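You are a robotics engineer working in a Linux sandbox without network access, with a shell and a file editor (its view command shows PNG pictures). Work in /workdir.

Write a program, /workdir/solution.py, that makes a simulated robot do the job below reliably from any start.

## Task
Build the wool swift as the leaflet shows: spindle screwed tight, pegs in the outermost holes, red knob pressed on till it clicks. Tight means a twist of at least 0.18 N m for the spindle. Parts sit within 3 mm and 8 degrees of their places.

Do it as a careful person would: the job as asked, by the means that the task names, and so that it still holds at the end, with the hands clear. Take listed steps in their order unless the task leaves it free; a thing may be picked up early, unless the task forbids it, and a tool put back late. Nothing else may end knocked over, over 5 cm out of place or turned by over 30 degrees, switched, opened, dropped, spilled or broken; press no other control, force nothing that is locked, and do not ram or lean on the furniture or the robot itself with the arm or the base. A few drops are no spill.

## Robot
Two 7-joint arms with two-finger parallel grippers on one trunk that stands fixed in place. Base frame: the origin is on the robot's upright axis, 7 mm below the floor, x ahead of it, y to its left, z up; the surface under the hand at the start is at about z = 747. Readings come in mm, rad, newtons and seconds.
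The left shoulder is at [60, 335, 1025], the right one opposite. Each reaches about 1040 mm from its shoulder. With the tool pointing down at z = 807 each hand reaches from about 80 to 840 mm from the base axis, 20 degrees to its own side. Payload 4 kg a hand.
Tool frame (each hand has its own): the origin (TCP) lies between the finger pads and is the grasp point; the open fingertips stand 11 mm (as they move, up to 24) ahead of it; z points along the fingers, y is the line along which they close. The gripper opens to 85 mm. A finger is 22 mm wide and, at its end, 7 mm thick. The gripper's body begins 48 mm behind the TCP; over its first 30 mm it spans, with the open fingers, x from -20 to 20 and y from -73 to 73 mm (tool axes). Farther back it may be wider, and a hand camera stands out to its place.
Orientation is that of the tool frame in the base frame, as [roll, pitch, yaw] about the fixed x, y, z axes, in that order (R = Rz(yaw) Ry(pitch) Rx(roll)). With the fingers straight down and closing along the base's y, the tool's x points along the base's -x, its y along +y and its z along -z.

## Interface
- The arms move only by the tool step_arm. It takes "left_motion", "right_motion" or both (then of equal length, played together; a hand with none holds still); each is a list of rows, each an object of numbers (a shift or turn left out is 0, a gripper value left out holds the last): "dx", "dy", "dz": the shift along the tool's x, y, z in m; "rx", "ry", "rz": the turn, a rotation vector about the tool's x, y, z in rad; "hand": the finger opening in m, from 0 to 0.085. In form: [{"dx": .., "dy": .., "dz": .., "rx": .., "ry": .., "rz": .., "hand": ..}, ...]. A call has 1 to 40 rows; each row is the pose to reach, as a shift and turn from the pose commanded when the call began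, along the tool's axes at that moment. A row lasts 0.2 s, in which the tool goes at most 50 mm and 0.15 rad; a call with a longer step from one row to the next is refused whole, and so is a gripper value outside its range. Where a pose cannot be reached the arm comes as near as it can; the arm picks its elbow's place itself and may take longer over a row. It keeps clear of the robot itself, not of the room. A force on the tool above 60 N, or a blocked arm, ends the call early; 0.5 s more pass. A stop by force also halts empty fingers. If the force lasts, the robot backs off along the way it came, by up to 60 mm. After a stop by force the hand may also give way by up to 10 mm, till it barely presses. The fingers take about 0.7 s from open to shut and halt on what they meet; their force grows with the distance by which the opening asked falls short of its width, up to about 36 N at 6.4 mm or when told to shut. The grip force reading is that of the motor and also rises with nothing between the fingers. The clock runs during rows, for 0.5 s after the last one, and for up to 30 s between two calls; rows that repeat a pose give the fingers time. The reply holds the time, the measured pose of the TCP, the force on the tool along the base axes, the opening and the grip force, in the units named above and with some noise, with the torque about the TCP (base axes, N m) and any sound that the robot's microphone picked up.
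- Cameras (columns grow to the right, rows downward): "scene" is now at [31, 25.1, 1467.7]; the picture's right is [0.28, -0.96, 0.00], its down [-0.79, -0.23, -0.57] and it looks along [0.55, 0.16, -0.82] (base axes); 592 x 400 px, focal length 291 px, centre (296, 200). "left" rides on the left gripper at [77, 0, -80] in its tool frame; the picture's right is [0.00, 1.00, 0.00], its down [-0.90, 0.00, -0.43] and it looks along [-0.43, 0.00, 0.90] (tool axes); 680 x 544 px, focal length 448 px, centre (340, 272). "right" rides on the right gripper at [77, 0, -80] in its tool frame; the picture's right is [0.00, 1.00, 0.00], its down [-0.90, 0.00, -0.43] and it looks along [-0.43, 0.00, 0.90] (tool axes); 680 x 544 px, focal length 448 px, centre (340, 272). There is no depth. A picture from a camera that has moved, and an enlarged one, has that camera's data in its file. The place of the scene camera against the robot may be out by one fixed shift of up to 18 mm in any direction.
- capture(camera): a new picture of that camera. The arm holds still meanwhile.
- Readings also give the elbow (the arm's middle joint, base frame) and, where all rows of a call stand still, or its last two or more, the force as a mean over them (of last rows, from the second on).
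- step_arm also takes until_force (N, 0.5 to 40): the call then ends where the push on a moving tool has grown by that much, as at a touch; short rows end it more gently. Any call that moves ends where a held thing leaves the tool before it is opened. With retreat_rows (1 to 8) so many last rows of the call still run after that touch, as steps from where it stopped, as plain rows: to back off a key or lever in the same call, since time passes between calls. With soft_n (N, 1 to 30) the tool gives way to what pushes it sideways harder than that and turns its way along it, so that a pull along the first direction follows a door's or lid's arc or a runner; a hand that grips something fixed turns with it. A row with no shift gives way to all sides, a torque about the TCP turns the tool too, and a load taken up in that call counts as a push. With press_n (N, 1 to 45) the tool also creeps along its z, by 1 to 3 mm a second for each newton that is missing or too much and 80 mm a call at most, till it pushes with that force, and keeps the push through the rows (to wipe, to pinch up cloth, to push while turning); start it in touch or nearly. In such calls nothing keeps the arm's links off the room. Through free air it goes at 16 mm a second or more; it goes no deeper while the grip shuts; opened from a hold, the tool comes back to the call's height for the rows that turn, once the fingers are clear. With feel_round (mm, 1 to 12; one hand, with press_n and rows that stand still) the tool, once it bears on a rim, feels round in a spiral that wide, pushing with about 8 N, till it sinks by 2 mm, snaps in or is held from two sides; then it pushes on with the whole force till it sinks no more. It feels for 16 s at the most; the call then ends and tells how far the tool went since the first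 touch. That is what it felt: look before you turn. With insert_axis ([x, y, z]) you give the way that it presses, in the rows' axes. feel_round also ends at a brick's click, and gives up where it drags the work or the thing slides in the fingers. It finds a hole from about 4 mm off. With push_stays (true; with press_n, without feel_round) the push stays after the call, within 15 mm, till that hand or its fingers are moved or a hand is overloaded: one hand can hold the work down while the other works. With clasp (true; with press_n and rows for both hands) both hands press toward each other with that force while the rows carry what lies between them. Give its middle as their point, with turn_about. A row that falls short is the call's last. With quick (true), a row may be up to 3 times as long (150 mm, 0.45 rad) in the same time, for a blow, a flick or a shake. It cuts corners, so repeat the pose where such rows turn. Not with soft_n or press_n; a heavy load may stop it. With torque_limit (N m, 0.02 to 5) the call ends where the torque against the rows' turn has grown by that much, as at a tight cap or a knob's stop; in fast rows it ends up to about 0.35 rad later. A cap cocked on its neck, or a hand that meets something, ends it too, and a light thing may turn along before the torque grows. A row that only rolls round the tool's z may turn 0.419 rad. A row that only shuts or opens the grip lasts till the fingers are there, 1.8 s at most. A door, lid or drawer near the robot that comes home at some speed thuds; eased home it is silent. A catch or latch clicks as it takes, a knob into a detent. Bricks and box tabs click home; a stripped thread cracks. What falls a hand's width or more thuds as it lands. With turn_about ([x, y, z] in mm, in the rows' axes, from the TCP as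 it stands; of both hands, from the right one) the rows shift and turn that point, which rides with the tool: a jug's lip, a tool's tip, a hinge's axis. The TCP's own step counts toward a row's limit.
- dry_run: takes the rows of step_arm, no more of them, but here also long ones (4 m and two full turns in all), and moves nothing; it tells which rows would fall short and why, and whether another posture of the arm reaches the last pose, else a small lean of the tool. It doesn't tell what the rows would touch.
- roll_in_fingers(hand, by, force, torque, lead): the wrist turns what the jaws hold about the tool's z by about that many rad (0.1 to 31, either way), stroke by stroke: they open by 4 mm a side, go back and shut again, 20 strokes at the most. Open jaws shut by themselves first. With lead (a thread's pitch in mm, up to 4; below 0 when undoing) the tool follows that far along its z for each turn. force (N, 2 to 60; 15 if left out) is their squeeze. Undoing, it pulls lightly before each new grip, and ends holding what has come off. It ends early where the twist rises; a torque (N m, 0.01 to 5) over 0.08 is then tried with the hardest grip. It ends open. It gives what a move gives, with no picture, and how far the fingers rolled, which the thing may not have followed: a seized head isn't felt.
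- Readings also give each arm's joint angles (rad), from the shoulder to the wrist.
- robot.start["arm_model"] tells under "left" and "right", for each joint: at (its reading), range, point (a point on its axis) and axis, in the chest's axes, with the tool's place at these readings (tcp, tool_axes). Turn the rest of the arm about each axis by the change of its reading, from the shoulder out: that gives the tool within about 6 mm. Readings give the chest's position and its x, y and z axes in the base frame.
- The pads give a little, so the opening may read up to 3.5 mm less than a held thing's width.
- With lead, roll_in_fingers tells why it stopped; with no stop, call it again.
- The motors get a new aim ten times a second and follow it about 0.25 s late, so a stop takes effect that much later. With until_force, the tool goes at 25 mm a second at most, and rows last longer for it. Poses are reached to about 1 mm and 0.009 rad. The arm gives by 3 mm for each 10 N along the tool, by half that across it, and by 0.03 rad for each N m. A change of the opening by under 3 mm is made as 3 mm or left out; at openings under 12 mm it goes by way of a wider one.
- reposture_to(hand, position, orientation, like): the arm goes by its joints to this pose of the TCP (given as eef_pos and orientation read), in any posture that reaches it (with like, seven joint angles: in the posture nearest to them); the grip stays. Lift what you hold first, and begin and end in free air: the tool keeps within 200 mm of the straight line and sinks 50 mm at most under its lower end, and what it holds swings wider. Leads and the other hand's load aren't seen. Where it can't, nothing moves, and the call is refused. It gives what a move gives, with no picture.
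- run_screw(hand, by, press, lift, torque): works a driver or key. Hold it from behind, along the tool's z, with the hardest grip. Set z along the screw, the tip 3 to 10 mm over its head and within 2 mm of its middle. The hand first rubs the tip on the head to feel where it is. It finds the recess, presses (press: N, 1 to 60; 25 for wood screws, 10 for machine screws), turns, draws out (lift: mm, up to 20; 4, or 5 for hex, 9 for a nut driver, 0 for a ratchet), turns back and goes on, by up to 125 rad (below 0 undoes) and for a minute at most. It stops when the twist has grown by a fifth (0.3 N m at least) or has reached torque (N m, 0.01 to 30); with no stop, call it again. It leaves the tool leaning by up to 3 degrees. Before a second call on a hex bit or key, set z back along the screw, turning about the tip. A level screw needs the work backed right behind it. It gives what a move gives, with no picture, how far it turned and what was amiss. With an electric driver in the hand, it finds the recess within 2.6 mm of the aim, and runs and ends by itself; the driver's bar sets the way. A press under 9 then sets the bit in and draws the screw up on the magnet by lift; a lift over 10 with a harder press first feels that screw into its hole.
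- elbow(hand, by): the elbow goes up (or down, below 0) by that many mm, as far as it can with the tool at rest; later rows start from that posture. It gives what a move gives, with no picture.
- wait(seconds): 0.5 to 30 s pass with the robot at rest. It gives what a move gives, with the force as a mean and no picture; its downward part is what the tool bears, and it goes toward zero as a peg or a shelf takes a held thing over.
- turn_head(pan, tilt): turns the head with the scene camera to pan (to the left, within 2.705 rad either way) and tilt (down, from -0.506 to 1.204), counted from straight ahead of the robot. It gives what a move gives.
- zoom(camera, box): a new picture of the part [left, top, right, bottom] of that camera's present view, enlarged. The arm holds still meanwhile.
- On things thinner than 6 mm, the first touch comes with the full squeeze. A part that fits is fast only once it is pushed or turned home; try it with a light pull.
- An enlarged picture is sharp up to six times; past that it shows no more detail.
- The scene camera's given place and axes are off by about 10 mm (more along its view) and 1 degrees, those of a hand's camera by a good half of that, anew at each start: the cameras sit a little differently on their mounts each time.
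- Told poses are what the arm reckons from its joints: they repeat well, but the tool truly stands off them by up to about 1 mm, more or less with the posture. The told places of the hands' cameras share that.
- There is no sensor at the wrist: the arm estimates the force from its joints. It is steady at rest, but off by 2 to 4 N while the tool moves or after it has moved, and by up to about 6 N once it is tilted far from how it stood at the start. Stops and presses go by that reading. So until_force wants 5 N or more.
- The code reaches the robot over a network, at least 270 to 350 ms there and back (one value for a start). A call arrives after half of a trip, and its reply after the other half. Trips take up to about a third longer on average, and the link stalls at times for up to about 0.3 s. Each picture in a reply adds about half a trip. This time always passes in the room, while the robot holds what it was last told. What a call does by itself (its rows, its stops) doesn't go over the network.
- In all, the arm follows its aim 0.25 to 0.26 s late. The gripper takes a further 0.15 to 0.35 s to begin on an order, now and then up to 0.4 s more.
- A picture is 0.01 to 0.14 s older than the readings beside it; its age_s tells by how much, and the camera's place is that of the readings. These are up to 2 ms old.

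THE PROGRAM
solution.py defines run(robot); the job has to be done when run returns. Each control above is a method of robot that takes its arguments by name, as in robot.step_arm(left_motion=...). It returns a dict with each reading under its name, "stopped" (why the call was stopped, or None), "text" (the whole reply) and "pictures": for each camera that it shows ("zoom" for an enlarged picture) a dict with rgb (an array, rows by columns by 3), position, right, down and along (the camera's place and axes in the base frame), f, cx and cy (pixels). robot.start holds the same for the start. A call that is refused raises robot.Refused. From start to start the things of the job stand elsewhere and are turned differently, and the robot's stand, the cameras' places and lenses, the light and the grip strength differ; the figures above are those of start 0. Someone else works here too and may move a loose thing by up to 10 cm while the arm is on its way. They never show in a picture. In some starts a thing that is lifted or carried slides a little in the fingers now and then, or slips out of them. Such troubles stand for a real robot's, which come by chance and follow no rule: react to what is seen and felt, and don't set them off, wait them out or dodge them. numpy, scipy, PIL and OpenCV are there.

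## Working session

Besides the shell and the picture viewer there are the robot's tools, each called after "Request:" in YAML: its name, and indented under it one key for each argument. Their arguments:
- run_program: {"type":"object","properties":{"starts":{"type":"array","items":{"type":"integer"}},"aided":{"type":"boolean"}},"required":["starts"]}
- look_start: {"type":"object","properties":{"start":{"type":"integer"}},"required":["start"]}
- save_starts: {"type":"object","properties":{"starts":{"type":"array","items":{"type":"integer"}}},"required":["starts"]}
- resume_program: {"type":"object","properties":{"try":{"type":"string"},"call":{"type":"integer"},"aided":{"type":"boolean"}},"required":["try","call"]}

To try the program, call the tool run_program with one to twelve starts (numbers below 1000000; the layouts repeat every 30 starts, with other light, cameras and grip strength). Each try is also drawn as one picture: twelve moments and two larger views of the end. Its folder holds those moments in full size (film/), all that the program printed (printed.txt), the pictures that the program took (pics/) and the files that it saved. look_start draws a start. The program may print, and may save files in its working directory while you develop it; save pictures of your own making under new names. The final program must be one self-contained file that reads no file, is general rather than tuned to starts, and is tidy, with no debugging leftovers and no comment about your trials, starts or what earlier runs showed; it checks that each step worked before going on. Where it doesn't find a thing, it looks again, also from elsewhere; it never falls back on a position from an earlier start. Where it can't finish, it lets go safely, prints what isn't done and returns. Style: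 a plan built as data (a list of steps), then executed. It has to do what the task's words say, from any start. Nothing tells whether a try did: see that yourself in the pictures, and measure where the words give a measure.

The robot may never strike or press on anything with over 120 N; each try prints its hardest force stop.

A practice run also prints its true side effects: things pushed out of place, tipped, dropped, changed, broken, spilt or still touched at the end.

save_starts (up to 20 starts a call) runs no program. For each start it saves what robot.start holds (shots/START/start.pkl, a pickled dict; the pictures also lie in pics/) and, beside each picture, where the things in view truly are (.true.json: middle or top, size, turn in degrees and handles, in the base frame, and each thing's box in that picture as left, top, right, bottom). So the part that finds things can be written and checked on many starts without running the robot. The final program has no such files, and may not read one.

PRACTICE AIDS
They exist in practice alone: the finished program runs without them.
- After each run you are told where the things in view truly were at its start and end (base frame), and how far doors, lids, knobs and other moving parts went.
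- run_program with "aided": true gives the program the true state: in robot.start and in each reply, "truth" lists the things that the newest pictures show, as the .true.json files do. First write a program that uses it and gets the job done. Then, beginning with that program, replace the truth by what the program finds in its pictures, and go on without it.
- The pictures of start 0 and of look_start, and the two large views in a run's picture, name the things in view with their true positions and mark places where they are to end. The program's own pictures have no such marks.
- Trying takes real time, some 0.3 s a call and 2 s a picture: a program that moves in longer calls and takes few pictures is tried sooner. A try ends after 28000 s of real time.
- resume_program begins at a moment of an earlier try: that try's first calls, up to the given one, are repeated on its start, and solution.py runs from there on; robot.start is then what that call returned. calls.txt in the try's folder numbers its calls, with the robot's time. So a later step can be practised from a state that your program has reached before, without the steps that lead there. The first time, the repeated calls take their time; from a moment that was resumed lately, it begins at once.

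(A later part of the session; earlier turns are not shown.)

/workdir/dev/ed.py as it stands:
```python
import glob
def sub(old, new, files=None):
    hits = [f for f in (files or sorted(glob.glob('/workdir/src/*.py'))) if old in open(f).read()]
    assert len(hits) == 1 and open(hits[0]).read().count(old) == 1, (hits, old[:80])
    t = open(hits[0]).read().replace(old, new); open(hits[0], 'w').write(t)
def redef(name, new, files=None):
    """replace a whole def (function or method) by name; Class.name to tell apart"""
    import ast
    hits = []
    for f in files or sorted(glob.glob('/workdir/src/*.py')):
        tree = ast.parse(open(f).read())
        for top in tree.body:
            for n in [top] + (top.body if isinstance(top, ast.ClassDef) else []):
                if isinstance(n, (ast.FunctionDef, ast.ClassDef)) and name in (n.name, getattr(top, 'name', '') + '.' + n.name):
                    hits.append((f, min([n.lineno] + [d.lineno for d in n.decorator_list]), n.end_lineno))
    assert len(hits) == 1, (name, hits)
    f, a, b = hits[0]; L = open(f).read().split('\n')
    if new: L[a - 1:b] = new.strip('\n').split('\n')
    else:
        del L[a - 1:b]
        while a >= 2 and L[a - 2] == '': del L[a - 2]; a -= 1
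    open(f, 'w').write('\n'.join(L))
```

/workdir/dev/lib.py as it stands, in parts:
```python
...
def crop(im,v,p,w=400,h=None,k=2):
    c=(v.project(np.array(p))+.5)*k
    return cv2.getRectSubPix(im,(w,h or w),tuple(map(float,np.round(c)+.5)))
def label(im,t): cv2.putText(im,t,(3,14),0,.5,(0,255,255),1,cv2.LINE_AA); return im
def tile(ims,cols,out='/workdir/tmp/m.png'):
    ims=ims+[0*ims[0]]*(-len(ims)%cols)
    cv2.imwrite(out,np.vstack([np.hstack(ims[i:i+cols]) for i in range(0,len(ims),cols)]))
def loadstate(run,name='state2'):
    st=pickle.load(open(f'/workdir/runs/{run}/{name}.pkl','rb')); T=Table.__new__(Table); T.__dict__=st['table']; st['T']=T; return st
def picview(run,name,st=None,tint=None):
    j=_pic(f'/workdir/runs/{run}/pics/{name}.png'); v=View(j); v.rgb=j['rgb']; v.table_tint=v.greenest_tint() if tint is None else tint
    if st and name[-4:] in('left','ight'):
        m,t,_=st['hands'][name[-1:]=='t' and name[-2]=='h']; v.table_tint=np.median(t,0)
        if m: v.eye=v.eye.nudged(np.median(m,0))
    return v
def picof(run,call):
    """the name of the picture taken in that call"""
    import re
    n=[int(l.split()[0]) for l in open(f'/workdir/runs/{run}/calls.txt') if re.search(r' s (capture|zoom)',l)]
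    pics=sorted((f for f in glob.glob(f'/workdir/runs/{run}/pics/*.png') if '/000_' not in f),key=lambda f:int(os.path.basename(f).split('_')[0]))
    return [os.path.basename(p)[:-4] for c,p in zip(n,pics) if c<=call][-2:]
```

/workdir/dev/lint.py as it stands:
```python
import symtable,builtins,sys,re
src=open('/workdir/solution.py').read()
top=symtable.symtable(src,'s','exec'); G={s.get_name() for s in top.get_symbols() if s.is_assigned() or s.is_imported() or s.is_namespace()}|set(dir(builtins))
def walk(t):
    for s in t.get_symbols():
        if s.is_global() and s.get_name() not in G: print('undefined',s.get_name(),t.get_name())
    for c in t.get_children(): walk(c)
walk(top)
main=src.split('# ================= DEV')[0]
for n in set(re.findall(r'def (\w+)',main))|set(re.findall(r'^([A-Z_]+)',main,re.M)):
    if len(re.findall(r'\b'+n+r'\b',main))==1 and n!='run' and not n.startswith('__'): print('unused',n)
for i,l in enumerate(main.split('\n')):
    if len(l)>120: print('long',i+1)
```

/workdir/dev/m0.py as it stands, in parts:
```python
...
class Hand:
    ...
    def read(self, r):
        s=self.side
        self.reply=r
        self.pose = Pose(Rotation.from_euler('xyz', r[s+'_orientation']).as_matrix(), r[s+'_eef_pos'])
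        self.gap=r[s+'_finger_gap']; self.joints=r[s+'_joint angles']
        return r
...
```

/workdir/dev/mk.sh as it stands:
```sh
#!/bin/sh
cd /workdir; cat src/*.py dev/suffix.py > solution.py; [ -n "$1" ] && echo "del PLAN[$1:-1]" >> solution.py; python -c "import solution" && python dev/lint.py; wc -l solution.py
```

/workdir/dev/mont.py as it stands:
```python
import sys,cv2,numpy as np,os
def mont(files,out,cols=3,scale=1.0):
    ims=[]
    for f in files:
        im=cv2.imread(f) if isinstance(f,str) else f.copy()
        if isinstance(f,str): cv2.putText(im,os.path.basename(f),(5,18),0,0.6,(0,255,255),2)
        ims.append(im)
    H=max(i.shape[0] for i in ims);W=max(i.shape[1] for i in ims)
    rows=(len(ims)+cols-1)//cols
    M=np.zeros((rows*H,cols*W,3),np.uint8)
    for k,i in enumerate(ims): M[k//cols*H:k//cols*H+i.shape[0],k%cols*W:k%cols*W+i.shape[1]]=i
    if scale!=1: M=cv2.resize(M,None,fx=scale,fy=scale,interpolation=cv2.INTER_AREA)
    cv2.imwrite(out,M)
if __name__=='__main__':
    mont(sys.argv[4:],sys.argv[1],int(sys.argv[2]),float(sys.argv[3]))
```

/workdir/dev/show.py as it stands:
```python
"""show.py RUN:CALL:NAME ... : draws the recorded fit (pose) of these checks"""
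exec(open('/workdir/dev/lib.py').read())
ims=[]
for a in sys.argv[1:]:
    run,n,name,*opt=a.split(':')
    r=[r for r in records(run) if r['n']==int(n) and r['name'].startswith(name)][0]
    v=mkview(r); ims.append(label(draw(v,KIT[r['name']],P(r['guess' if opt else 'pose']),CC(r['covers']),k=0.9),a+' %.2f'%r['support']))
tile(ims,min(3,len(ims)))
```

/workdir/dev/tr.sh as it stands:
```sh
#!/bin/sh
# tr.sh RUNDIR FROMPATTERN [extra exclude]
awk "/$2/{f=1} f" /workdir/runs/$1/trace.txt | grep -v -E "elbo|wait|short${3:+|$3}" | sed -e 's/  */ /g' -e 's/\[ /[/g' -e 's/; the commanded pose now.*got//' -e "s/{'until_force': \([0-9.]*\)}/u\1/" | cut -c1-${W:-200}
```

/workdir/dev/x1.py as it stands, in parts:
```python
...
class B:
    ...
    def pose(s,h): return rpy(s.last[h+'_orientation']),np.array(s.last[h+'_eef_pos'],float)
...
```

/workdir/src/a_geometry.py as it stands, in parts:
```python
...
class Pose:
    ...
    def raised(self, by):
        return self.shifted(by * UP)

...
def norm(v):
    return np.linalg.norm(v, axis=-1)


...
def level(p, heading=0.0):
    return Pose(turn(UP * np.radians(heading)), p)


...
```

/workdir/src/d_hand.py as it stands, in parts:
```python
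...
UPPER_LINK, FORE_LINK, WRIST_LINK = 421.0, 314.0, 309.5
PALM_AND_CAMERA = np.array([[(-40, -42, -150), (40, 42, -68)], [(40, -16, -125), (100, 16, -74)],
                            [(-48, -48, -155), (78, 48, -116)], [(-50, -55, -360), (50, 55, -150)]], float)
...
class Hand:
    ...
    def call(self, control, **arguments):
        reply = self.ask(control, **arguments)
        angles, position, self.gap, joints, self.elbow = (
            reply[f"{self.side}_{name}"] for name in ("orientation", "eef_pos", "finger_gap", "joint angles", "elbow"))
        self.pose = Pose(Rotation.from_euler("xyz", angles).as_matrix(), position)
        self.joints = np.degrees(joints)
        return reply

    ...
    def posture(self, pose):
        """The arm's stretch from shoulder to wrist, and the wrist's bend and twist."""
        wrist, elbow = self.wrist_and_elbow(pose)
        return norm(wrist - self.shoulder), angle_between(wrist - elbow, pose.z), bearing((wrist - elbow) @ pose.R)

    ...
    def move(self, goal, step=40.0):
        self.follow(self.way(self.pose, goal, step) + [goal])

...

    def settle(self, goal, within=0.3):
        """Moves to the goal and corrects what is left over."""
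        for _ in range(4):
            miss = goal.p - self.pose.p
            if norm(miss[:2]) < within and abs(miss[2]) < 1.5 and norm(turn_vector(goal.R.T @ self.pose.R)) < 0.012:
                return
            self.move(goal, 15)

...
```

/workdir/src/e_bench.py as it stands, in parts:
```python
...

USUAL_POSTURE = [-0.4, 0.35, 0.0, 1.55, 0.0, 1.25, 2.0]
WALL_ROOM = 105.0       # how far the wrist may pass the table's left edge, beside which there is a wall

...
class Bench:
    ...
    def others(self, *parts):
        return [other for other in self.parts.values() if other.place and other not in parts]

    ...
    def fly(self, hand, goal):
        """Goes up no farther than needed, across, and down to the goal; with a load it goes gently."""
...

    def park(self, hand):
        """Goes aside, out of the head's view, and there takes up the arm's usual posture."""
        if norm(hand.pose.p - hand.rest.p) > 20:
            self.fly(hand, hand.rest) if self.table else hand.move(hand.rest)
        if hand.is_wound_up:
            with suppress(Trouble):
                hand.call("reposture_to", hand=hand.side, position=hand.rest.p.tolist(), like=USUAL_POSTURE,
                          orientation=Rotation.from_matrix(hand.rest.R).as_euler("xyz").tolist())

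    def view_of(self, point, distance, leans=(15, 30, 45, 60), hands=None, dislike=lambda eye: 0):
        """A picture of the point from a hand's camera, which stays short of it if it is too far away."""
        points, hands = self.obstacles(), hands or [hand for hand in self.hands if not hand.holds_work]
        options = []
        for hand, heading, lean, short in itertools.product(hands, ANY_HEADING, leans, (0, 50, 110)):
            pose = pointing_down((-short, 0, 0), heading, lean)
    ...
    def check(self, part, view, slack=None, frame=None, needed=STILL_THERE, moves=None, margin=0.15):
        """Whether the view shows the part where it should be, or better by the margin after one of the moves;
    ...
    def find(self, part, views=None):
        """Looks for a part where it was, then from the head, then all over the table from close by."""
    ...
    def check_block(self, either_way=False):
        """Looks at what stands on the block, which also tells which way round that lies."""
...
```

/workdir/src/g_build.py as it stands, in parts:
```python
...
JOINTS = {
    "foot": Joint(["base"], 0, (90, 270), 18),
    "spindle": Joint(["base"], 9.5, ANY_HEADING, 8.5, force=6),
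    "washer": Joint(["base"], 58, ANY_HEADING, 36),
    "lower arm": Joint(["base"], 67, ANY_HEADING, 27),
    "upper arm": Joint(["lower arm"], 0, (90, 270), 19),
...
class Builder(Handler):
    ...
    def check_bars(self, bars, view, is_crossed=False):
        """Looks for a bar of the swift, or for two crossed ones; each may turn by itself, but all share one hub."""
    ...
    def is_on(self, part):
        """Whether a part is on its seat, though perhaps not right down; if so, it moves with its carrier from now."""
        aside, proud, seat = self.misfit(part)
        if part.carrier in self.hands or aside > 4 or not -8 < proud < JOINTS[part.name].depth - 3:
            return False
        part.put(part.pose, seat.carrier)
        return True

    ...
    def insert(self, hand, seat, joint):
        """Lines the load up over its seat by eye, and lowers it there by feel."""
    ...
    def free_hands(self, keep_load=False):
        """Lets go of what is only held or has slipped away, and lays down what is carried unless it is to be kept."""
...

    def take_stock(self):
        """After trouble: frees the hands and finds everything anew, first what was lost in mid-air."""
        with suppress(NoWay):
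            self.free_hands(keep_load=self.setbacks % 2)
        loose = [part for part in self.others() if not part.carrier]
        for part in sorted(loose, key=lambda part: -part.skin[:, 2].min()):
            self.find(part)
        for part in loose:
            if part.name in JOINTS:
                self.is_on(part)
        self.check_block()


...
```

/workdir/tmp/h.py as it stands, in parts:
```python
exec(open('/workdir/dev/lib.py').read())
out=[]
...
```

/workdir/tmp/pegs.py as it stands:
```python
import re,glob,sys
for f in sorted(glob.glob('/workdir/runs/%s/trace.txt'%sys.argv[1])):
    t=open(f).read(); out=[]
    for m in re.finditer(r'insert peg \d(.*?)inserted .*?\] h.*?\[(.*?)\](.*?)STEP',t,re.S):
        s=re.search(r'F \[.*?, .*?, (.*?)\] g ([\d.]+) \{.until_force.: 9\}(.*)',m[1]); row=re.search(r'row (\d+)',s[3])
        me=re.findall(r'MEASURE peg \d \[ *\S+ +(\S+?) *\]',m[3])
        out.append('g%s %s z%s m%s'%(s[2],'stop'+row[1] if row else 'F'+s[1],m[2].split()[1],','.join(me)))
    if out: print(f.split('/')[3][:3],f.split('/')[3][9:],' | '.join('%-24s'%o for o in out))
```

View /workdir/runs/045_start77/film.png

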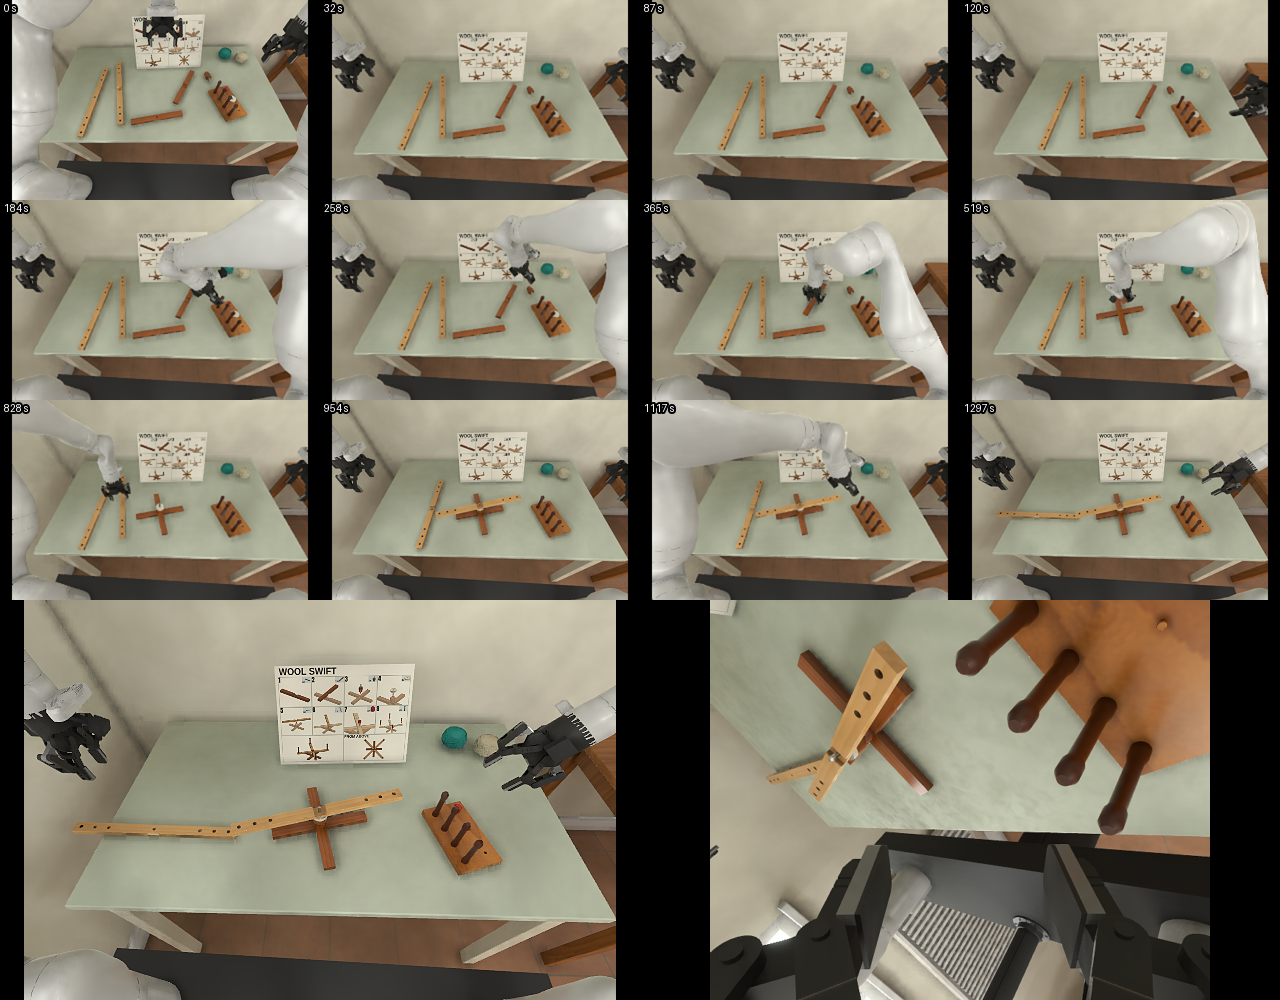

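```bash
cd /workdir && awk '$1>=417 && $1<=440' runs/045_start77/joints.txt; grep "see base" runs/045_start77/trace.txt | awk '$1>355' | sed -e 's/  */ /g' | cut -c1-140; export OMP_NUM_THREADS=1 OPENBLAS_NUM_THREADS=1; python dev/show.py $(grep "see base" runs/045_start77/trace.txt | awk '$1>355 {print "045_start77:"$1":base:g"}' | head -2)
```

```text
418 step_arm r 89 68 45 49 -8 59 -69 | 421 309 843 | 76 61 1180
419 elbow r 82 64 23 49 15 60 -80 | 421 309 843 | 119 45 1205
421 step_arm r 82 64 23 49 15 60 -80 | 421 309 843 | 119 46 1205
422 step_arm r 82 65 23 48 15 60 -80 | 423 311 843 | 121 47 1202
423 step_arm r 82 70 23 49 15 54 -84 | 423 311 774 | 121 62 1166
424 step_arm r 82 70 23 49 15 55 -84 | 423 311 774 | 121 62 1164
425 step_arm r 82 68 23 48 14 57 -82 | 423 311 805 | 122 55 1182
426 step_arm r 48 36 27 121 61 -52 -6 | 485 86 919 | 232 -150 1364
427 step_arm r -3 59 10 93 97 -103 64 | 536 -99 962 | 422 -353 1238
429 step_arm l -15 19 14 89 -5 72 119 | 460 510 1018 | 192 370 1422
430 step_arm l -7 56 -3 104 -74 93 70 | 457 66 963 | 407 377 1259
431 step_arm l -1 56 -6 107 -81 87 72 | 444 -4 962 | 408 340 1261
432 step_arm l -1 56 -6 107 -81 87 73 | 444 -3 962 | 409 341 1260
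433 step_arm r -3 59 10 93 97 -103 64 | 536 -98 963 | 422 -353 1238
434 step_arm r -17 61 1 87 109 -102 60 | 544 -178 962 | 410 -442 1229
435 step_arm r -44 37 -30 83 160 -81 175 | 498 -362 994 | 235 -509 1363
436 step_arm r -54 41 -50 83 175 -78 175 | 495 -376 998 | 211 -555 1347
437 step_arm r -53 42 -47 83 171 -78 166 | 497 -362 992 | 221 -555 1342
438 wait r -53 42 -47 83 171 -78 166 | 497 -362 992 | 221 -555 1342
439 wait r -53 42 -47 83 171 -78 166 | 497 -362 992 | 221 -555 1342
440 step_arm l -14 20 13 89 -12 77 112 | 458 461 1010 | 201 372 1419
358 989 see base FAIL 0.20 [493.9 34.9 748. ] h-73.2 t0.0 d [-5.4 4.6 0. ] [0. 0. 1.5] ERR [-6.1 3.9 1. ]
371 1019 see base FAIL 0.23 [502.7 37.9 748. ] h-72.7 t0.0 d [3.4 7.6 0. ] [0. 0. 2.1] ERR [2.7 6.9 1. ]
380 1052 see base FAIL 0.00 [506.7 26.1 748. ] h-74.7 t0.0 d [ 7.4 -4.2 0. ] [0. 0. 0.] ERR [ 6.7 -4.9 1. ]
385 1065 see base FAIL 0.00 [506.7 26.1 748. ] h-74.7 t0.0 d [ 7.4 -4.2 0. ] [0. 0. 0.] ERR [ 6.7 -4.9 1. ]
389 1074 see base FAIL 0.00 [506.7 26.1 748. ] h-74.7 t0.0 d [ 7.4 -4.2 0. ] [0. 0. 0.] ERR [ 6.7 -4.9 1. ]
397 1098 see base FAIL 0.28 [500.8 24.8 748. ] h-74.4 t0.0 d [ 1.5 -5.5 0. ] [0. 0. 0.3] ERR [ 0.8 -6.2 1. ]
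402 1117 see base FAIL 0.58 [498.9 30.4 748. ] h-73.2 t0.0 d [-0.4 0.1 0.1] [0. 0. 1.5] ERR [-1.1 -0.6 1. ]
408 1133 see base FAIL 0.81 [500.1 31.6 747.9] h-73.8 t0.0 d [ 0.8 1.3 -0. ] [0. 0. 0.9] ERR [0.1 0.6 0.9]
413 1147 see base ok 0.98 [499.5 30.5 748. ] h-74.4 t0.0 d [0.2 0.2 0. ] [0. 0. 0.3] ERR [-0.5 -0.5 1. ]
```

View /workdir/tmp/m.png

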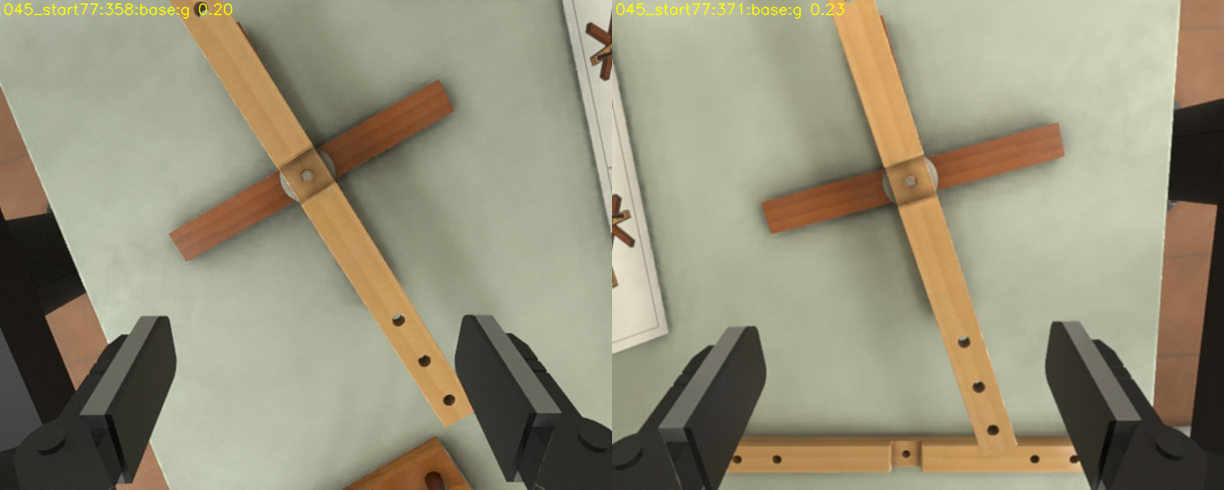

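```bash
cd /workdir && cat > tmp/e.py <<'E'
import sys; sys.path.insert(0,'/workdir/dev')
from ed import *
redef('park', '''
    def park(self, hand):
        """Goes aside, out of the head's view; an arm that is wound up or gets stuck takes up its usual posture."""
        try:
            if norm(hand.pose.p - hand.rest.p) > 20:
                self.fly(hand, hand.rest) if self.table else hand.move(hand.rest)
        except Stuck:
            with suppress(Stuck):
                hand.move(hand.pose.raised(hand.rest.p[2] - hand.pose.p[2]), 15)
            hand.unwind()
        if hand.is_wound_up:
            with suppress(Trouble):
                hand.unwind()
''')
sub('''    def settle(self, goal, within=0.3):''', '''    def unwind(self):
        """Goes by the joints to the place of rest, in the arm's usual posture."""
        self.call("reposture_to", hand=self.side, position=self.rest.p.tolist(), like=USUAL_POSTURE,
                  orientation=Rotation.from_matrix(self.rest.R).as_euler("xyz").tolist())

    def settle(self, goal, within=0.3):''')
sub('''USUAL_POSTURE = [-0.4, 0.35, 0.0, 1.55, 0.0, 1.25, 2.0]
''', '')
sub('''PALM_AND_CAMERA = ''', '''USUAL_POSTURE = [-0.4, 0.35, 0.0, 1.55, 0.0, 1.25, 2.0]
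PALM_AND_CAMERA = ''')
redef('take_stock', '''
    def check_swift(self):
        """Whether the crossed feet are seen in their place; arms that have been spun are looked for all round."""
        feet = self.base, self.parts["foot"]
        if feet[1].carrier is not self.base:
            return False
        view = self.view_of(self.base.middle, 380)
        if self.lower_arm.carrier is self.base:
            spins = [level((0, 0, 0), spin) for spin in sorted(range(-90, 90, 5), key=abs)]
            self.check(self.lower_arm, view, (2, 3, 1, 0, 2, 4), moves=spins)
        return any(self.check_bars([foot], view) for foot in feet)

    def take_stock(self):
        """After trouble: frees the hands and finds everything anew, first what was lost in mid-air."""
        with suppress(NoWay):
            self.free_hands(keep_load=self.setbacks % 2)
        loose = [part for part in self.others() if not part.carrier]
        if self.check_swift():
            loose.remove(self.base)
        for part in sorted(loose, key=lambda part: -part.skin[:, 2].min()):
            self.find(part)
        for part in loose:
            if part.name in JOINTS:
                self.is_on(part)
        self.check_block()
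''')
E
python tmp/e.py && sh dev/mk.sh; W=150 sh dev/tr.sh 045_start77 "STEP lay the base" "xxx" | head -12;  W=150 sh dev/tr.sh 045_start90 "STEP cross the foot" "xxx" | head -12; grep -c . runs/045_start90/trace.txt; grep STEP runs/045_start90/trace.txt | cut -c1-50; python tmp/pegs.py '045*'
```

```text
1954 solution.py
104 264 STEP lay the base where there is room cpu 74
104 264 site [500. 30. 748.] h105.0 t0.0 [] table 748.0 [4, 7] [-0.1 2.2 -18.4]
104 264 pick base
108 279 see base ok 0.74 [595.1 -127.3 748. ] h154.6 t0.0 d [-0.5 0.4 0. ] [0. 0. -0.] ERR [1.1 -0.3 1. ]
112 288 step r [562.6, -112.2, 773.3] F [-1.7, 0.9, -1.9] g 52.1 u8 
116 294 step r [563.7, -112.4, 773.5] F [-1.2, -0.5, -0.9] g 0.0 
116 294 TROUBLE the right fingers did not close on the part
123 305 see block ok 1.00 [484.3 -352.8 748. ] h-71.6 t0.0 d [-0.2 -1.2 -0. ] [0. 0. -0.] ERR [1.3 -1.8 -2. ]
123 305 examine block [484.4 -351.6 768. ] True [484.3 -352.8 748. ] h-71.6 t0.0 ERR [1.3 -1.8 -2. ] yaw -72 tilt 0
125 309 see base FAIL 0.00 [587.2 -130.1 748. ] h154.6 t0.0 d [-8. -2.9 -0. ] [0. 0. 0.] 
127 314 examine base [595.1 -127.3 768. ] True [610.2 -58.5 748.2] h153.5 t0.8 ERR [2.1 -0.6 1.2] yaw -26 tilt 0
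131 326 see lower arm ok 1.00 [563.5 257.4 748. ] h11.8 t0.0 d [-1.1 -1.5 -0. ] [0. 0. 0.] ERR [0.5 -0.6 1. ]
197 511 STEP cross the foot over the base cpu 130
197 511 pick foot
202 523 see foot ok 0.85 [517.3 279.7 745.7] h8.9 t0.0 d [1.7 0.2 0. ] [0. 0. -0.] ERR [2.3 0.7 0.7]
205 531 step l [463.5, 270.6, 783.8] F [-0.4, 1.2, 1.4] g 52.4 u8 ["stopped in row 17 (left hand): touch"]
206 533 step l [463.8, 270.0, 783.3] F [0.0, -0.3, 1.7] g 52.4 u8 ["stopped in row 3 (left hand): touch"]
206 533 TROUBLE the left fingers met something on their way down
213 543 see spindle ok 0.98 [548.7 5.8 763.8] h100.5 t88.9 d [-0.2 1.5 -0.9] [0. -0. -0.7] ERR [1.4 -0.1 0.7]
213 543 examine spindle [592.5 12.9 765.7] True [548.7 5.8 763.8] h100.5 t88.9 ERR [1.4 -0.1 0.7] yaw 101 tilt 90
216 548 see foot FAIL 0.17 [513.7 263.9 745.7] h8.4 t0.0 d [-3.6 -15.8 -0. ] [0. 0. -0.5] 
219 554 examine foot [517.3 279.7 765.7] True [568.7 272.3 748.8] h8.5 t1.0 ERR [-0.1 2.3 3.8] yaw 8 tilt 0
222 574 see block ok 1.00 [496.3 -170.4 745.7] h-119.1 t0.0 d [1.1 0. 0. ] [0. 0. 0.1] ERR [2.3 0.6 -2.3]
222 574 examine block [495.2 -170.4 765.7] True [496.3 -170.4 745.7] h-119.1 t0.0 ERR [2.3 0.6 -2.3] yaw -119 tilt 0
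374
4 3 STEP find the parts cpu 0
183 472 STEP lay the base where there is room cpu 
197 511 STEP cross the foot over the base cpu 130
257 651 STEP screw the spindle in tight cpu 151
329 960 STEP put the washer on cpu 156
357 1029 STEP put the lower arm on cpu 160
382 1084 STEP cross the upper arm over it cpu 163
403 1135 STEP press the knob on till it clicks cpu
444 1237 STEP push peg 1 into an outermost hole cp
481 1313 STEP push peg 2 into an outermost hole cp
539 1434 STEP push peg 3 into an outermost hole cp
580 1525 STEP push peg 4 into an outermost hole cp
619 1610 STEP press the knob on again if it has po
619 1610 STEP stand clear cpu 178
045 75 g13.7 F7.1 z-0.9 m0.6    | g13.7 F6.7 z0.3 m0.8     | g13.7 F6.8 z-1.2 m0.7    | g14.1 F7.2 z-1.9 m0.8   
045 76 g14.1 F6.2 z-0.9 m0.8    | g13.7 F5.8 z-1. m0.8     | g13.7 F6.9 z-0. m0.7     | g14.1 F8.2 z0.1 m0.6    
045 78 g13.6 F5.9 z-1.6 m0.1    | g13.6 F7.9 z-0.7 m0.6,0.1 | g13.6 F6.1 z-0.9 m0.8    | g13.6 F5.0 z-1.5 m0.2   
045 79 g15.1 F6.2 z-1. m0.9     | g15.7 F4.5 z-2.1 m0.3    | g13.6 F7.0 z-0.3 m1.     | g14.8 F5.7 z-1.1 m0.8   
045 80 g13.7 F8.4 z-0.2 m1.     | g13.7 F7.8 z-0.3 m0.9    | g14.4 stop16 z2.1 m0.3   | g16.0 F6.5 z-2.1 m0.6   
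045 81 g14.7 F3.9 z-1.6 m0.4    | g14.7 F5.3 z-0.8 m0.9    | g15.7 F6.2 z-2.2 m0.3    | g16.0 F8.2 z-1.9 m0.    
045 82 g13.6 F4.5 z-2.4 m-0.6   | g13.6 F6.3 z-1.2 m0.4    | g13.6 F8.4 z0.3 m-0.2    | g13.9 F8.2 z-0.3 m0.8,-0.8
045 83 g15.1 F5.5 z-1.8 m0.     | g13.7 F6.9 z-0.5 m0.5    | g13.7 F7.4 z-0.8 m0.7    | g13.7 F6.8 z-0.4 m0.4   
045 86 g15.7 F3.5 z-2. m-0.3    | g15.7 F3.9 z-1.9 m-0.3   | g15.7 F2.7 z-2.6 m-0.9   | g16.0 F4.7 z-2. m-0.3   
045 88 g13.6 F3.3 z-1.8 m-0.2   | g13.6 F4.7 z-1.6 m0.2    | g13.6 F3.2 z-0.8 m0.9    | g13.6 F3.8 z-1. m0.7    
045 90 g15.5 F5.1 z-2.1 m0.5    | g13.6 F5.5 z0. m0.4,-0.2 | g13.6 F5.3 z-1.8 m0.4    | g14.0 F4.9 z-1.5 m0.5   
```

Request:
run_program:
  starts: [77]
  aided: true

```text
start 77: the program ran to its end; ended at 1949 s after 764 calls; force stops 0; side effects: none; picture: runs/046_start77/film.png
truly, at the start (base frame, mm): swift base middle [594.0, -127.0, 756.0], turned -25.0 degrees; cross foot middle [381.0, 28.0, 756.0], turned -78.0 degrees; thick washer middle [497.0, -378.0, 771.0], turned -162.0 degrees; swift arm middle [563.0, 258.0, 755.0], turned 12.0 degrees; swift arm middle [500.0, 387.0, 755.0], turned -3.0 degrees; skein peg middle [401.0, -342.0, 809.0], turned -162.0 degrees; skein peg middle [448.0, -326.0, 809.0], turned -162.0 degrees; skein peg middle [496.0, -310.0, 809.0], turned -162.0 degrees; skein peg middle [543.0, -295.0, 809.0], turned -162.0 degrees; spindle middle [665.0, -277.0, 765.0], turned -76.0 degrees; red knob middle [561.0, -357.0, 778.0], turned -72.0 degrees; drilled block middle [483.0, -351.0, 760.0], turned -72.0 degrees; leaflet middle [850.0, -27.0, 880.0], turned -86.0 degrees
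truly, at the end (base frame, mm): swift base middle [497.0, 32.0, 756.0], turned 104.0 degrees; cross foot middle [497.0, 32.0, 756.0], turned -167.0 degrees; swift arm middle [497.0, 33.0, 822.0], turned -71.0 degrees; swift arm middle [497.0, 33.0, 822.0], turned 18.0 degrees; skein peg middle [401.0, -342.0, 809.0], turned -162.0 degrees; skein peg middle [448.0, -326.0, 809.0], turned -162.0 degrees; skein peg middle [496.0, -310.0, 809.0], turned -162.0 degrees; skein peg middle [543.0, -295.0, 809.0], turned -161.0 degrees; spindle middle [497.0, 32.0, 796.0], turned -132.0 degrees; red knob middle [565.0, 7.0, 758.0], turned -113.0 degrees; drilled block middle [483.0, -351.0, 760.0], turned -72.0 degrees; wool ball middle [835.0, -520.0, 777.0], turned -128.0 degrees
press the knob on till it clicks: the right hand was stopped: stopped in row 4 (right hand): the held thing left the tool; the commanded pose is now the measured one
press the knob on till it clicks: the right hand was stopped: stopped in row 13 (right hand): the held thing left the tool; the commanded pose is now the measured one
press the knob on till it clicks: the knob is not where it was
press the knob on till it clicks: the knob is not seen in its place
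press the knob on till it clicks: the knob is not seen in its place
press the knob on till it clicks: there is no way to get at the knob
press the knob on till it clicks: there is no way to get at the knob
press the knob on till it clicks: there is no way to get at the knob
Not done: press the knob on till it clicks; push peg 1 into an outermost hole; push peg 2 into an outermost hole; push peg 3 into an outermost hole; push peg 4 into an outermost hole; press the knob on again if it has popped off; stand clear
```

```bash
cd /workdir && W=175 sh dev/tr.sh 046_start77 "STEP press the knob" "see (peg|block|washer)|examine block|turn r" | head -90
```

```text
274 764 STEP press the knob on till it clicks cpu 51
274 764 pick knob
280 780 see knob ok 1.00 [561.6 -357.4 767.4] h-71.6 t0.0 d [-0.4 -0.4 -0. ] [0. 0. -0.] ERR [0.6 -0.4 0.4]
283 788 step r [560.8, -357.3, 794.9] F [-1.8, -1.5, -0.6] g 44.5 u8 
286 792 step r [561.3, -357.3, 795.7] F [-2.3, -1.3, -1.2] g 22.0 
287 794 picked right [560.9 -357.4 825.7] h-71.6 t0.1 twist -59/-69
287 794 insert knob
288 796 step r [560.7, -357.2, 869.5] F [-2.5, 1.3, -0.1] g 0.0 ['stopped in row 4 (right hand): the held thing left the tool; the commanded pose is now the measured one']
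288 796 TROUBLE the right hand was stopped: stopped in row 4 (right hand): the held thing left the tool; the commanded pose is now the measured one
298 815 see lower arm ok 0.98 [492.3 28.2 814.3] h-76.4 t0.2 d [-0.5 -0.1 0. ] [-0. -0. 0.1] ERR [0.2 -0.8 0.3]
298 815 see base FAIL 0.00 [500. 23.9 747.4] h-76.7 t0.0 d [7.2 -4.5 0.1] [0. 0. -0.] ERR [8. -5.1 0.4]
298 815 see foot FAIL 0.00 [497.2 35.6 747.3] h13.2 t0.0 d [4.5 7.2 0. ] [0. 0. 0.] ERR [5.2 6.6 0.3]
306 830 examine knob [560.6 -357.2 767.4] True [563.5 -368.1 768.5] h-35.8 t0.2 ERR [0.5 0.9 1.5] yaw -74 tilt 0
311 839 see base FAIL 0.21 [498.1 23.3 747.4] h-76.5 t0.0 d [5.4 -5. 0.1] [0. 0. 0.1] ERR [6.1 -5.7 0.4]
314 846 examine base [492.7 28.3 767.4] False ERR [0.7 -0.7 0.3] yaw 103 tilt 0
327 873 see base FAIL 0.00 [500. 23.9 747.4] h-76.7 t0.0 d [7.2 -4.5 0.1] [0. 0. -0.] ERR [8. -5.1 0.4]
330 878 examine base [361.1 -656. 778. ] False ERR [0.7 -0.7 0.3] yaw 103 tilt 0
332 884 see base FAIL 0.00 [500. 23.9 747.4] h-76.7 t0.0 d [7.2 -4.5 0.1] [0. 0. -0.] ERR [8. -5.1 0.4]
334 888 examine base [350. -500. 747.4] False ERR [0.7 -0.7 0.3] yaw 103 tilt 0
336 892 see base FAIL 0.00 [500. 23.9 747.4] h-76.7 t0.0 d [7.2 -4.5 0.1] [0. 0. -0.] ERR [8. -5.1 0.4]
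338 895 examine base [550. -500. 747.4] False ERR [0.7 -0.7 0.3] yaw 103 tilt 0
341 901 see base FAIL 0.00 [500. 23.9 747.4] h-76.7 t0.0 d [7.2 -4.5 0.1] [0. 0. -0.] ERR [8. -5.1 0.4]
343 904 examine base [750. -500. 747.4] False ERR [0.7 -0.7 0.3] yaw 103 tilt 0
347 915 see base FAIL 0.29 [492. 22.4 747.5] h-75.8 t0.0 d [-0.7 -6. 0.2] [0. 0. 0.8] ERR [0. -6.6 0.5]
350 922 examine base [350. -280. 747.4] False ERR [0.7 -0.7 0.3] yaw 103 tilt 0
352 939 see base FAIL 0.57 [490.7 28.6 747.4] h-75.8 t0.0 d [-2.1 0.2 0.1] [0. 0. 0.9] ERR [-1.3 -0.4 0.4]
356 950 examine base [550. -280. 747.4] False ERR [0.7 -0.7 0.3] yaw 103 tilt 0
359 956 see base ok 0.85 [492.8 29.1 747.4] h-76.4 t0.0 d [0.1 0.8 0.1] [0. 0. 0.3] ERR [0.8 0.1 0.4]
359 956 examine base [750. -280. 747.4] True [492.8 29.1 747.4] h-76.4 t0.0 ERR [0.8 0.1 0.4] yaw 103 tilt 0
361 960 pick knob
364 967 see knob ok 0.98 [563.5 -369.2 768.5] h-35.8 t0.2 d [-0. -1.2 -0. ] [0. 0. -0.] ERR [0.5 -0.3 1.5]
367 975 step r [563.5, -369.0, 796.1] F [-2.6, 1.1, -2.4] g 43.7 u8 
368 977 step r [563.7, -369.1, 796.6] F [-2.5, 1.2, -2.2] g 21.7 
369 979 picked right [563.4 -369.8 826.9] h-65.7 t0.4 twist -45/-61
369 979 insert knob
370 983 step r [543.3, -282.6, 906.3] F [-1.7, -1.0, -1.3] g 0.0 ['heard: thud', 'stopped in row 13 (right hand): the held thing left the tool; the commanded pose is now the m
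370 983 TROUBLE the right hand was stopped: stopped in row 13 (right hand): the held thing left the tool; the commanded pose is now the measured one
377 995 see lower arm ok 1.00 [493.1 29.3 814.4] h-76.6 t0.1 d [0.8 0.3 0. ] [0.1 0. -0.5] ERR [1.1 0.3 0.4]
377 995 see base FAIL 0.00 [500.1 24.7 747.4] h-76.4 t0.0 d [7.2 -4.4 -0. ] [0. 0. 0.] ERR [8.1 -4.3 0.4]
377 995 see foot FAIL 0.00 [497.3 36.4 747.4] h13.5 t0.0 d [4.4 7.2 0. ] [0. 0. 0.] ERR [5.3 7.4 0.4]
382 1006 examine knob [543.2 -282.9 767.4] False ERR [-125.8 6.1 131.4] yaw 37 tilt 90
395 1029 examine knob [670.2 -292.8 760.7] True [664.5 -294.2 747.7] h127.2 t66.9 ERR [3.5 1. -5.9] yaw 37 tilt 90
400 1039 see base FAIL 0.00 [500.1 24.7 747.4] h-76.4 t0.0 d [7.2 -4.4 -0. ] [0. 0. 0.] ERR [8.1 -4.3 0.4]
403 1045 examine base [492.8 29.1 767.4] False ERR [0.8 0.1 0.4] yaw 103 tilt 0
415 1075 see base FAIL 0.00 [500.1 24.7 747.4] h-76.4 t0.0 d [7.2 -4.4 -0. ] [0. 0. 0.] ERR [8.1 -4.3 0.4]
418 1079 examine base [361.1 -656. 778. ] False ERR [0.8 0.1 0.4] yaw 103 tilt 0
420 1087 see base FAIL 0.00 [500.1 24.7 747.4] h-76.4 t0.0 d [7.2 -4.4 -0. ] [0. 0. 0.] ERR [8.1 -4.3 0.4]
422 1091 examine base [350. -500. 747.4] False ERR [0.8 0.1 0.4] yaw 103 tilt 0
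425 1097 see base FAIL 0.00 [500.1 24.7 747.4] h-76.4 t0.0 d [7.2 -4.4 -0. ] [0. 0. 0.] ERR [8.1 -4.3 0.4]
427 1101 examine base [550. -500. 747.4] False ERR [0.8 0.1 0.4] yaw 103 tilt 0
430 1107 see base FAIL 0.00 [500.1 24.7 747.4] h-76.4 t0.0 d [7.2 -4.4 -0. ] [0. 0. 0.] ERR [8.1 -4.3 0.4]
433 1113 examine base [750. -500. 747.4] False ERR [0.8 0.1 0.4] yaw 103 tilt 0
436 1124 see base ok 0.97 [492.2 29.3 747.4] h-77.2 t0.0 d [-0.6 0.2 -0. ] [0. 0. -0.8] ERR [0.2 0.3 0.4]
436 1124 examine base [350. -280. 747.4] True [492.2 29.3 747.4] h-77.2 t0.0 ERR [0.2 0.3 0.4] yaw 103 tilt 0
439 1132 pick knob
441 1136 see knob FAIL 0.44 [664.3 -293.8 761.8] h128.1 t66.8 d [-0.1 0.3 14.1] [0. -0. 0.9] ERR [3.3 1.4 8.2]
441 1136 TROUBLE the knob is not where it was
446 1146 see lower arm ok 0.96 [492. 29.2 814.4] h-76.6 t0.2 d [-0.5 -0.3 0. ] [-0.1 -0. 0.9] ERR [0. 0.3 0.4]
446 1146 see base FAIL 0.00 [499.4 24.8 747.4] h-77.2 t0.0 d [7.2 -4.5 0. ] [0. 0. 0.] ERR [7.4 -4.2 0.4]
446 1146 see foot FAIL 0.23 [487.3 23. 747.4] h13.8 t0.0 d [-4.9 -6.3 -0. ] [0. 0. 1.1] ERR [-4.7 -6. 0.4]
452 1158 see base FAIL 0.23 [498. 24.5 747.4] h-76.5 t0.0 d [5.8 -4.8 0. ] [0. 0. 0.7] ERR [6. -4.5 0.4]
455 1164 examine base [492.2 29.3 767.4] False ERR [0.2 0.3 0.4] yaw 103 tilt 0
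465 1189 see base FAIL 0.00 [499.4 24.8 747.4] h-77.2 t0.0 d [7.2 -4.5 0. ] [0. 0. 0.] ERR [7.4 -4.2 0.4]
467 1192 examine base [361. -656. 777.9] False ERR [0.2 0.3 0.4] yaw 103 tilt 0
469 1199 see base FAIL 0.00 [499.4 24.8 747.4] h-77.2 t0.0 d [7.2 -4.5 0. ] [0. 0. 0.] ERR [7.4 -4.2 0.4]
471 1202 examine base [350. -500. 747.4] False ERR [0.2 0.3 0.4] yaw 103 tilt 0
473 1206 see base FAIL 0.00 [499.4 24.8 747.4] h-77.2 t0.0 d [7.2 -4.5 0. ] [0. 0. 0.] ERR [7.4 -4.2 0.4]
477 1218 examine base [550. -500. 747.4] False ERR [0.2 0.3 0.4] yaw 103 tilt 0
480 1224 see base FAIL 0.00 [499.4 24.8 747.4] h-77.2 t0.0 d [7.2 -4.5 0. ] [0. 0. 0.] ERR [7.4 -4.2 0.4]
482 1227 examine base [750. -500. 747.4] False ERR [0.2 0.3 0.4] yaw 103 tilt 0
487 1242 see base ok 0.94 [492. 29.1 747.4] h-77.5 t0.0 d [-0.2 -0.2 0. ] [0. 0. -0.4] ERR [0. 0.1 0.4]
487 1242 examine base [350. -280. 747.4] True [492. 29.1 747.4] h-77.5 t0.0 ERR [0. 0.1 0.4] yaw 103 tilt 0
491 1251 see knob FAIL 0.66 [665. -294.1 757.8] h126.7 t67.1 d [0.6 0.1 10. ] [-0.2 0.2 -0.5] ERR [4.1 1. 4.1]
494 1260 examine knob [672.5 -288. 767.4] True [668.2 -287.2 751.7] h46.2 t24.3 ERR [2.1 -1.6 3.7] yaw 37 tilt 90
496 1265 pick knob
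498 1270 see knob ok 0.47 [669.5 -287.4 752. ] h46.2 t24.3 d [1.3 -0.2 0.3] [-0. 0. 0.] ERR [3.4 -1.9 4. ]
501 1278 step r [676.4, -295.6, 777.1] F [-1.4, -0.6, -0.8] g 44.1 u8 
505 1283 step r [676.7, -296.2, 777.3] F [-1.8, -1.0, -4.0] g 22.0 
506 1284 picked right [684.6 -305.4 804.2] h-26.1 t24.5 twist -23/-22
506 1284 insert knob
508 1292 see knob HELD ok 0.81 [472.5 17.4 857.5] h87.8 t0.8 d [2. -0. 2.2] [0. 0.3 -0. ] ERR [1.4 0.5 1.5]
508 1292 see lower arm ok 0.99 [493. 29.3 814.4] h-76.6 t0.2 d [1.1 0.3 -0. ] [0. 0. 0.3] ERR [1. 0.3 0.4]
508 1292 see upper arm ok 0.98 [493.4 28.6 814.4] h-166.3 t0.3 d [0.4 -0.6 -0. ] [0.1 -0.2 0. ] ERR [1.3 -0.4 0.4]
514 1302 step r [491.6, 28.0, 874.7] F [-2.0, -0.8, -0.9] g 22.0 u7.0 ["stopped in row 7 (right hand): touch"]
515 1303 step r [491.7, 28.2, 874.7] F [-0.6, 0.2, -1.5] g 22.0 u7.0 ["stopped in row 5 (right hand): touch"]
517 1306 step r [492.3, 28.7, 874.6] F [-1.3, -0.1, 6.5] g 22.0 {'press_n': 8} 
518 1308 step r [492.2, 28.4, 874.4] F [-1.7, 1.1, -0.6] g 22.0 u7.0 ["stopped in row 5 (right hand): touch"]
520 1318 step r [492.0, 18.5, 865.5] F [-3.4, -0.6, -0.3] g 22.0 {'press_n': 8, 'feel_round': 5} ['the right tool went since the first touch: [0.9, -9.3, -8.7]', 'stopped in r
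521 1320 step r [492.2, 18.6, 865.5] F [-2.6, -0.1, -0.4] g 22.0 u7.0 ["stopped in row 4 (right hand): touch"]
521 1320 inserted [492.2 18.6 865.5] h13.3 t0.2 [9.7 2.4]
```

View /workdir/runs/046_start77/film.png

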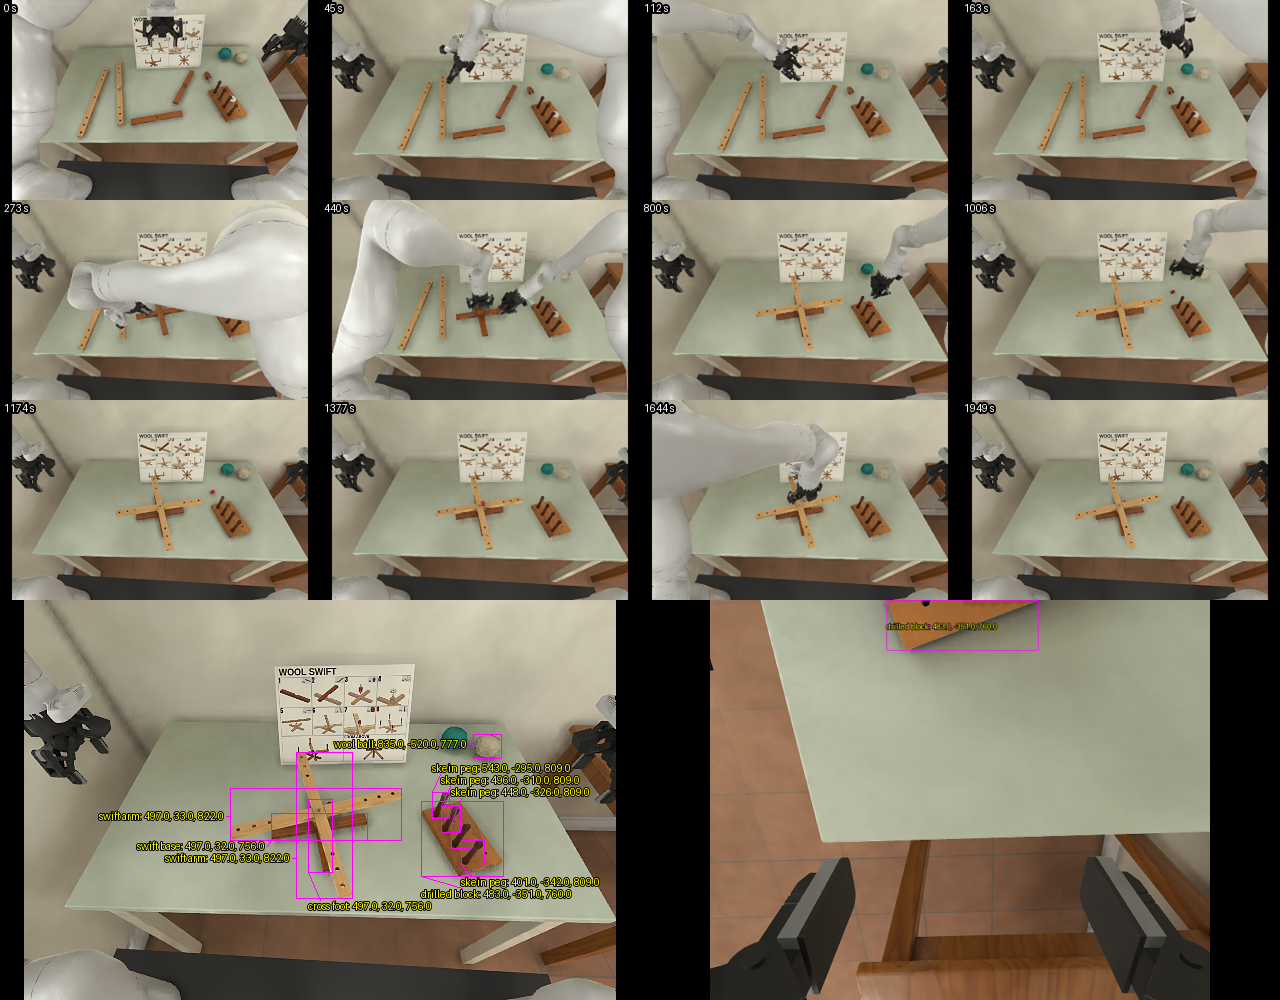

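```bash
cd /workdir && export OMP_NUM_THREADS=1 OPENBLAS_NUM_THREADS=1; cat dev/refind.py; cat > tmp/h.py <<'E'
exec(open('/workdir/dev/lib.py').read())
run='046_start77'; st=loadstate(run,'trouble441'); ims=[]
for c in (395,441,494,498):
    for n in picof(run,c)[(0 if c in (395,494) else 1):]:
        v=picview(run,n,st); im=cv2.resize(v.rgb[...,::-1],None,fx=4,fy=4,interpolation=cv2.INTER_CUBIC)
        ims.append(label(crop(im,v,(668,-290,758),300,k=4),n))
tile(ims,6)
E
python tmp/h.py
```

```text
"""refind.py RUN TROUBLECALL PART CALL.. : replays the search on recorded pictures"""
exec(open('/workdir/dev/lib.py').read())
def bench(run,tc):
    st=loadstate(run,'trouble%s'%tc); b=Builder.__new__(Builder); b.table=st['T']; b.hands=[]; b.parts={n:Part(n,KIT[n]) for n in KIT}
    for n,(pl,c) in st['parts'].items():
        b.parts[n].place=P(pl); b.parts[n].carrier=b.parts.get(c)
        if c in('left','right'): b.parts[n].place=Pose(*st['poses'][c=='right'][:2])@P(pl)
    return b,st
if __name__=='__main__':
    run,tc,name,*calls=sys.argv[1:]; b,st=bench(run,tc); part=b.parts[name]; ims=[]
    for c in calls:
        vs=[picview(run,p,st) for p in picof(run,int(c))]; cov=b.covers(part,2.5); pt=part.middle
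        S=search(part,vs[0],b.table,(pt-320,pt+320),cov)[:6]
        for m in S[:4]: print('  %.2f'%m.support,m.pose@part.shape.middle,'%.0f'%m.pose.tilt)
        m=triangulate(part.shape,[s.pose for s in S],vs,cov); print('tri %.2f'%m.support,m.pose and (m.pose@part.shape.middle,round(m.pose.tilt)))
        for v in vs: ims.append(draw(v,part.shape,m.pose if m.support>.3 else S[0].pose,cov,k=.9) if S else cv2.resize(v.rgb[...,::-1],None,fx=.9,fy=.9))
    tile(ims,2)
```

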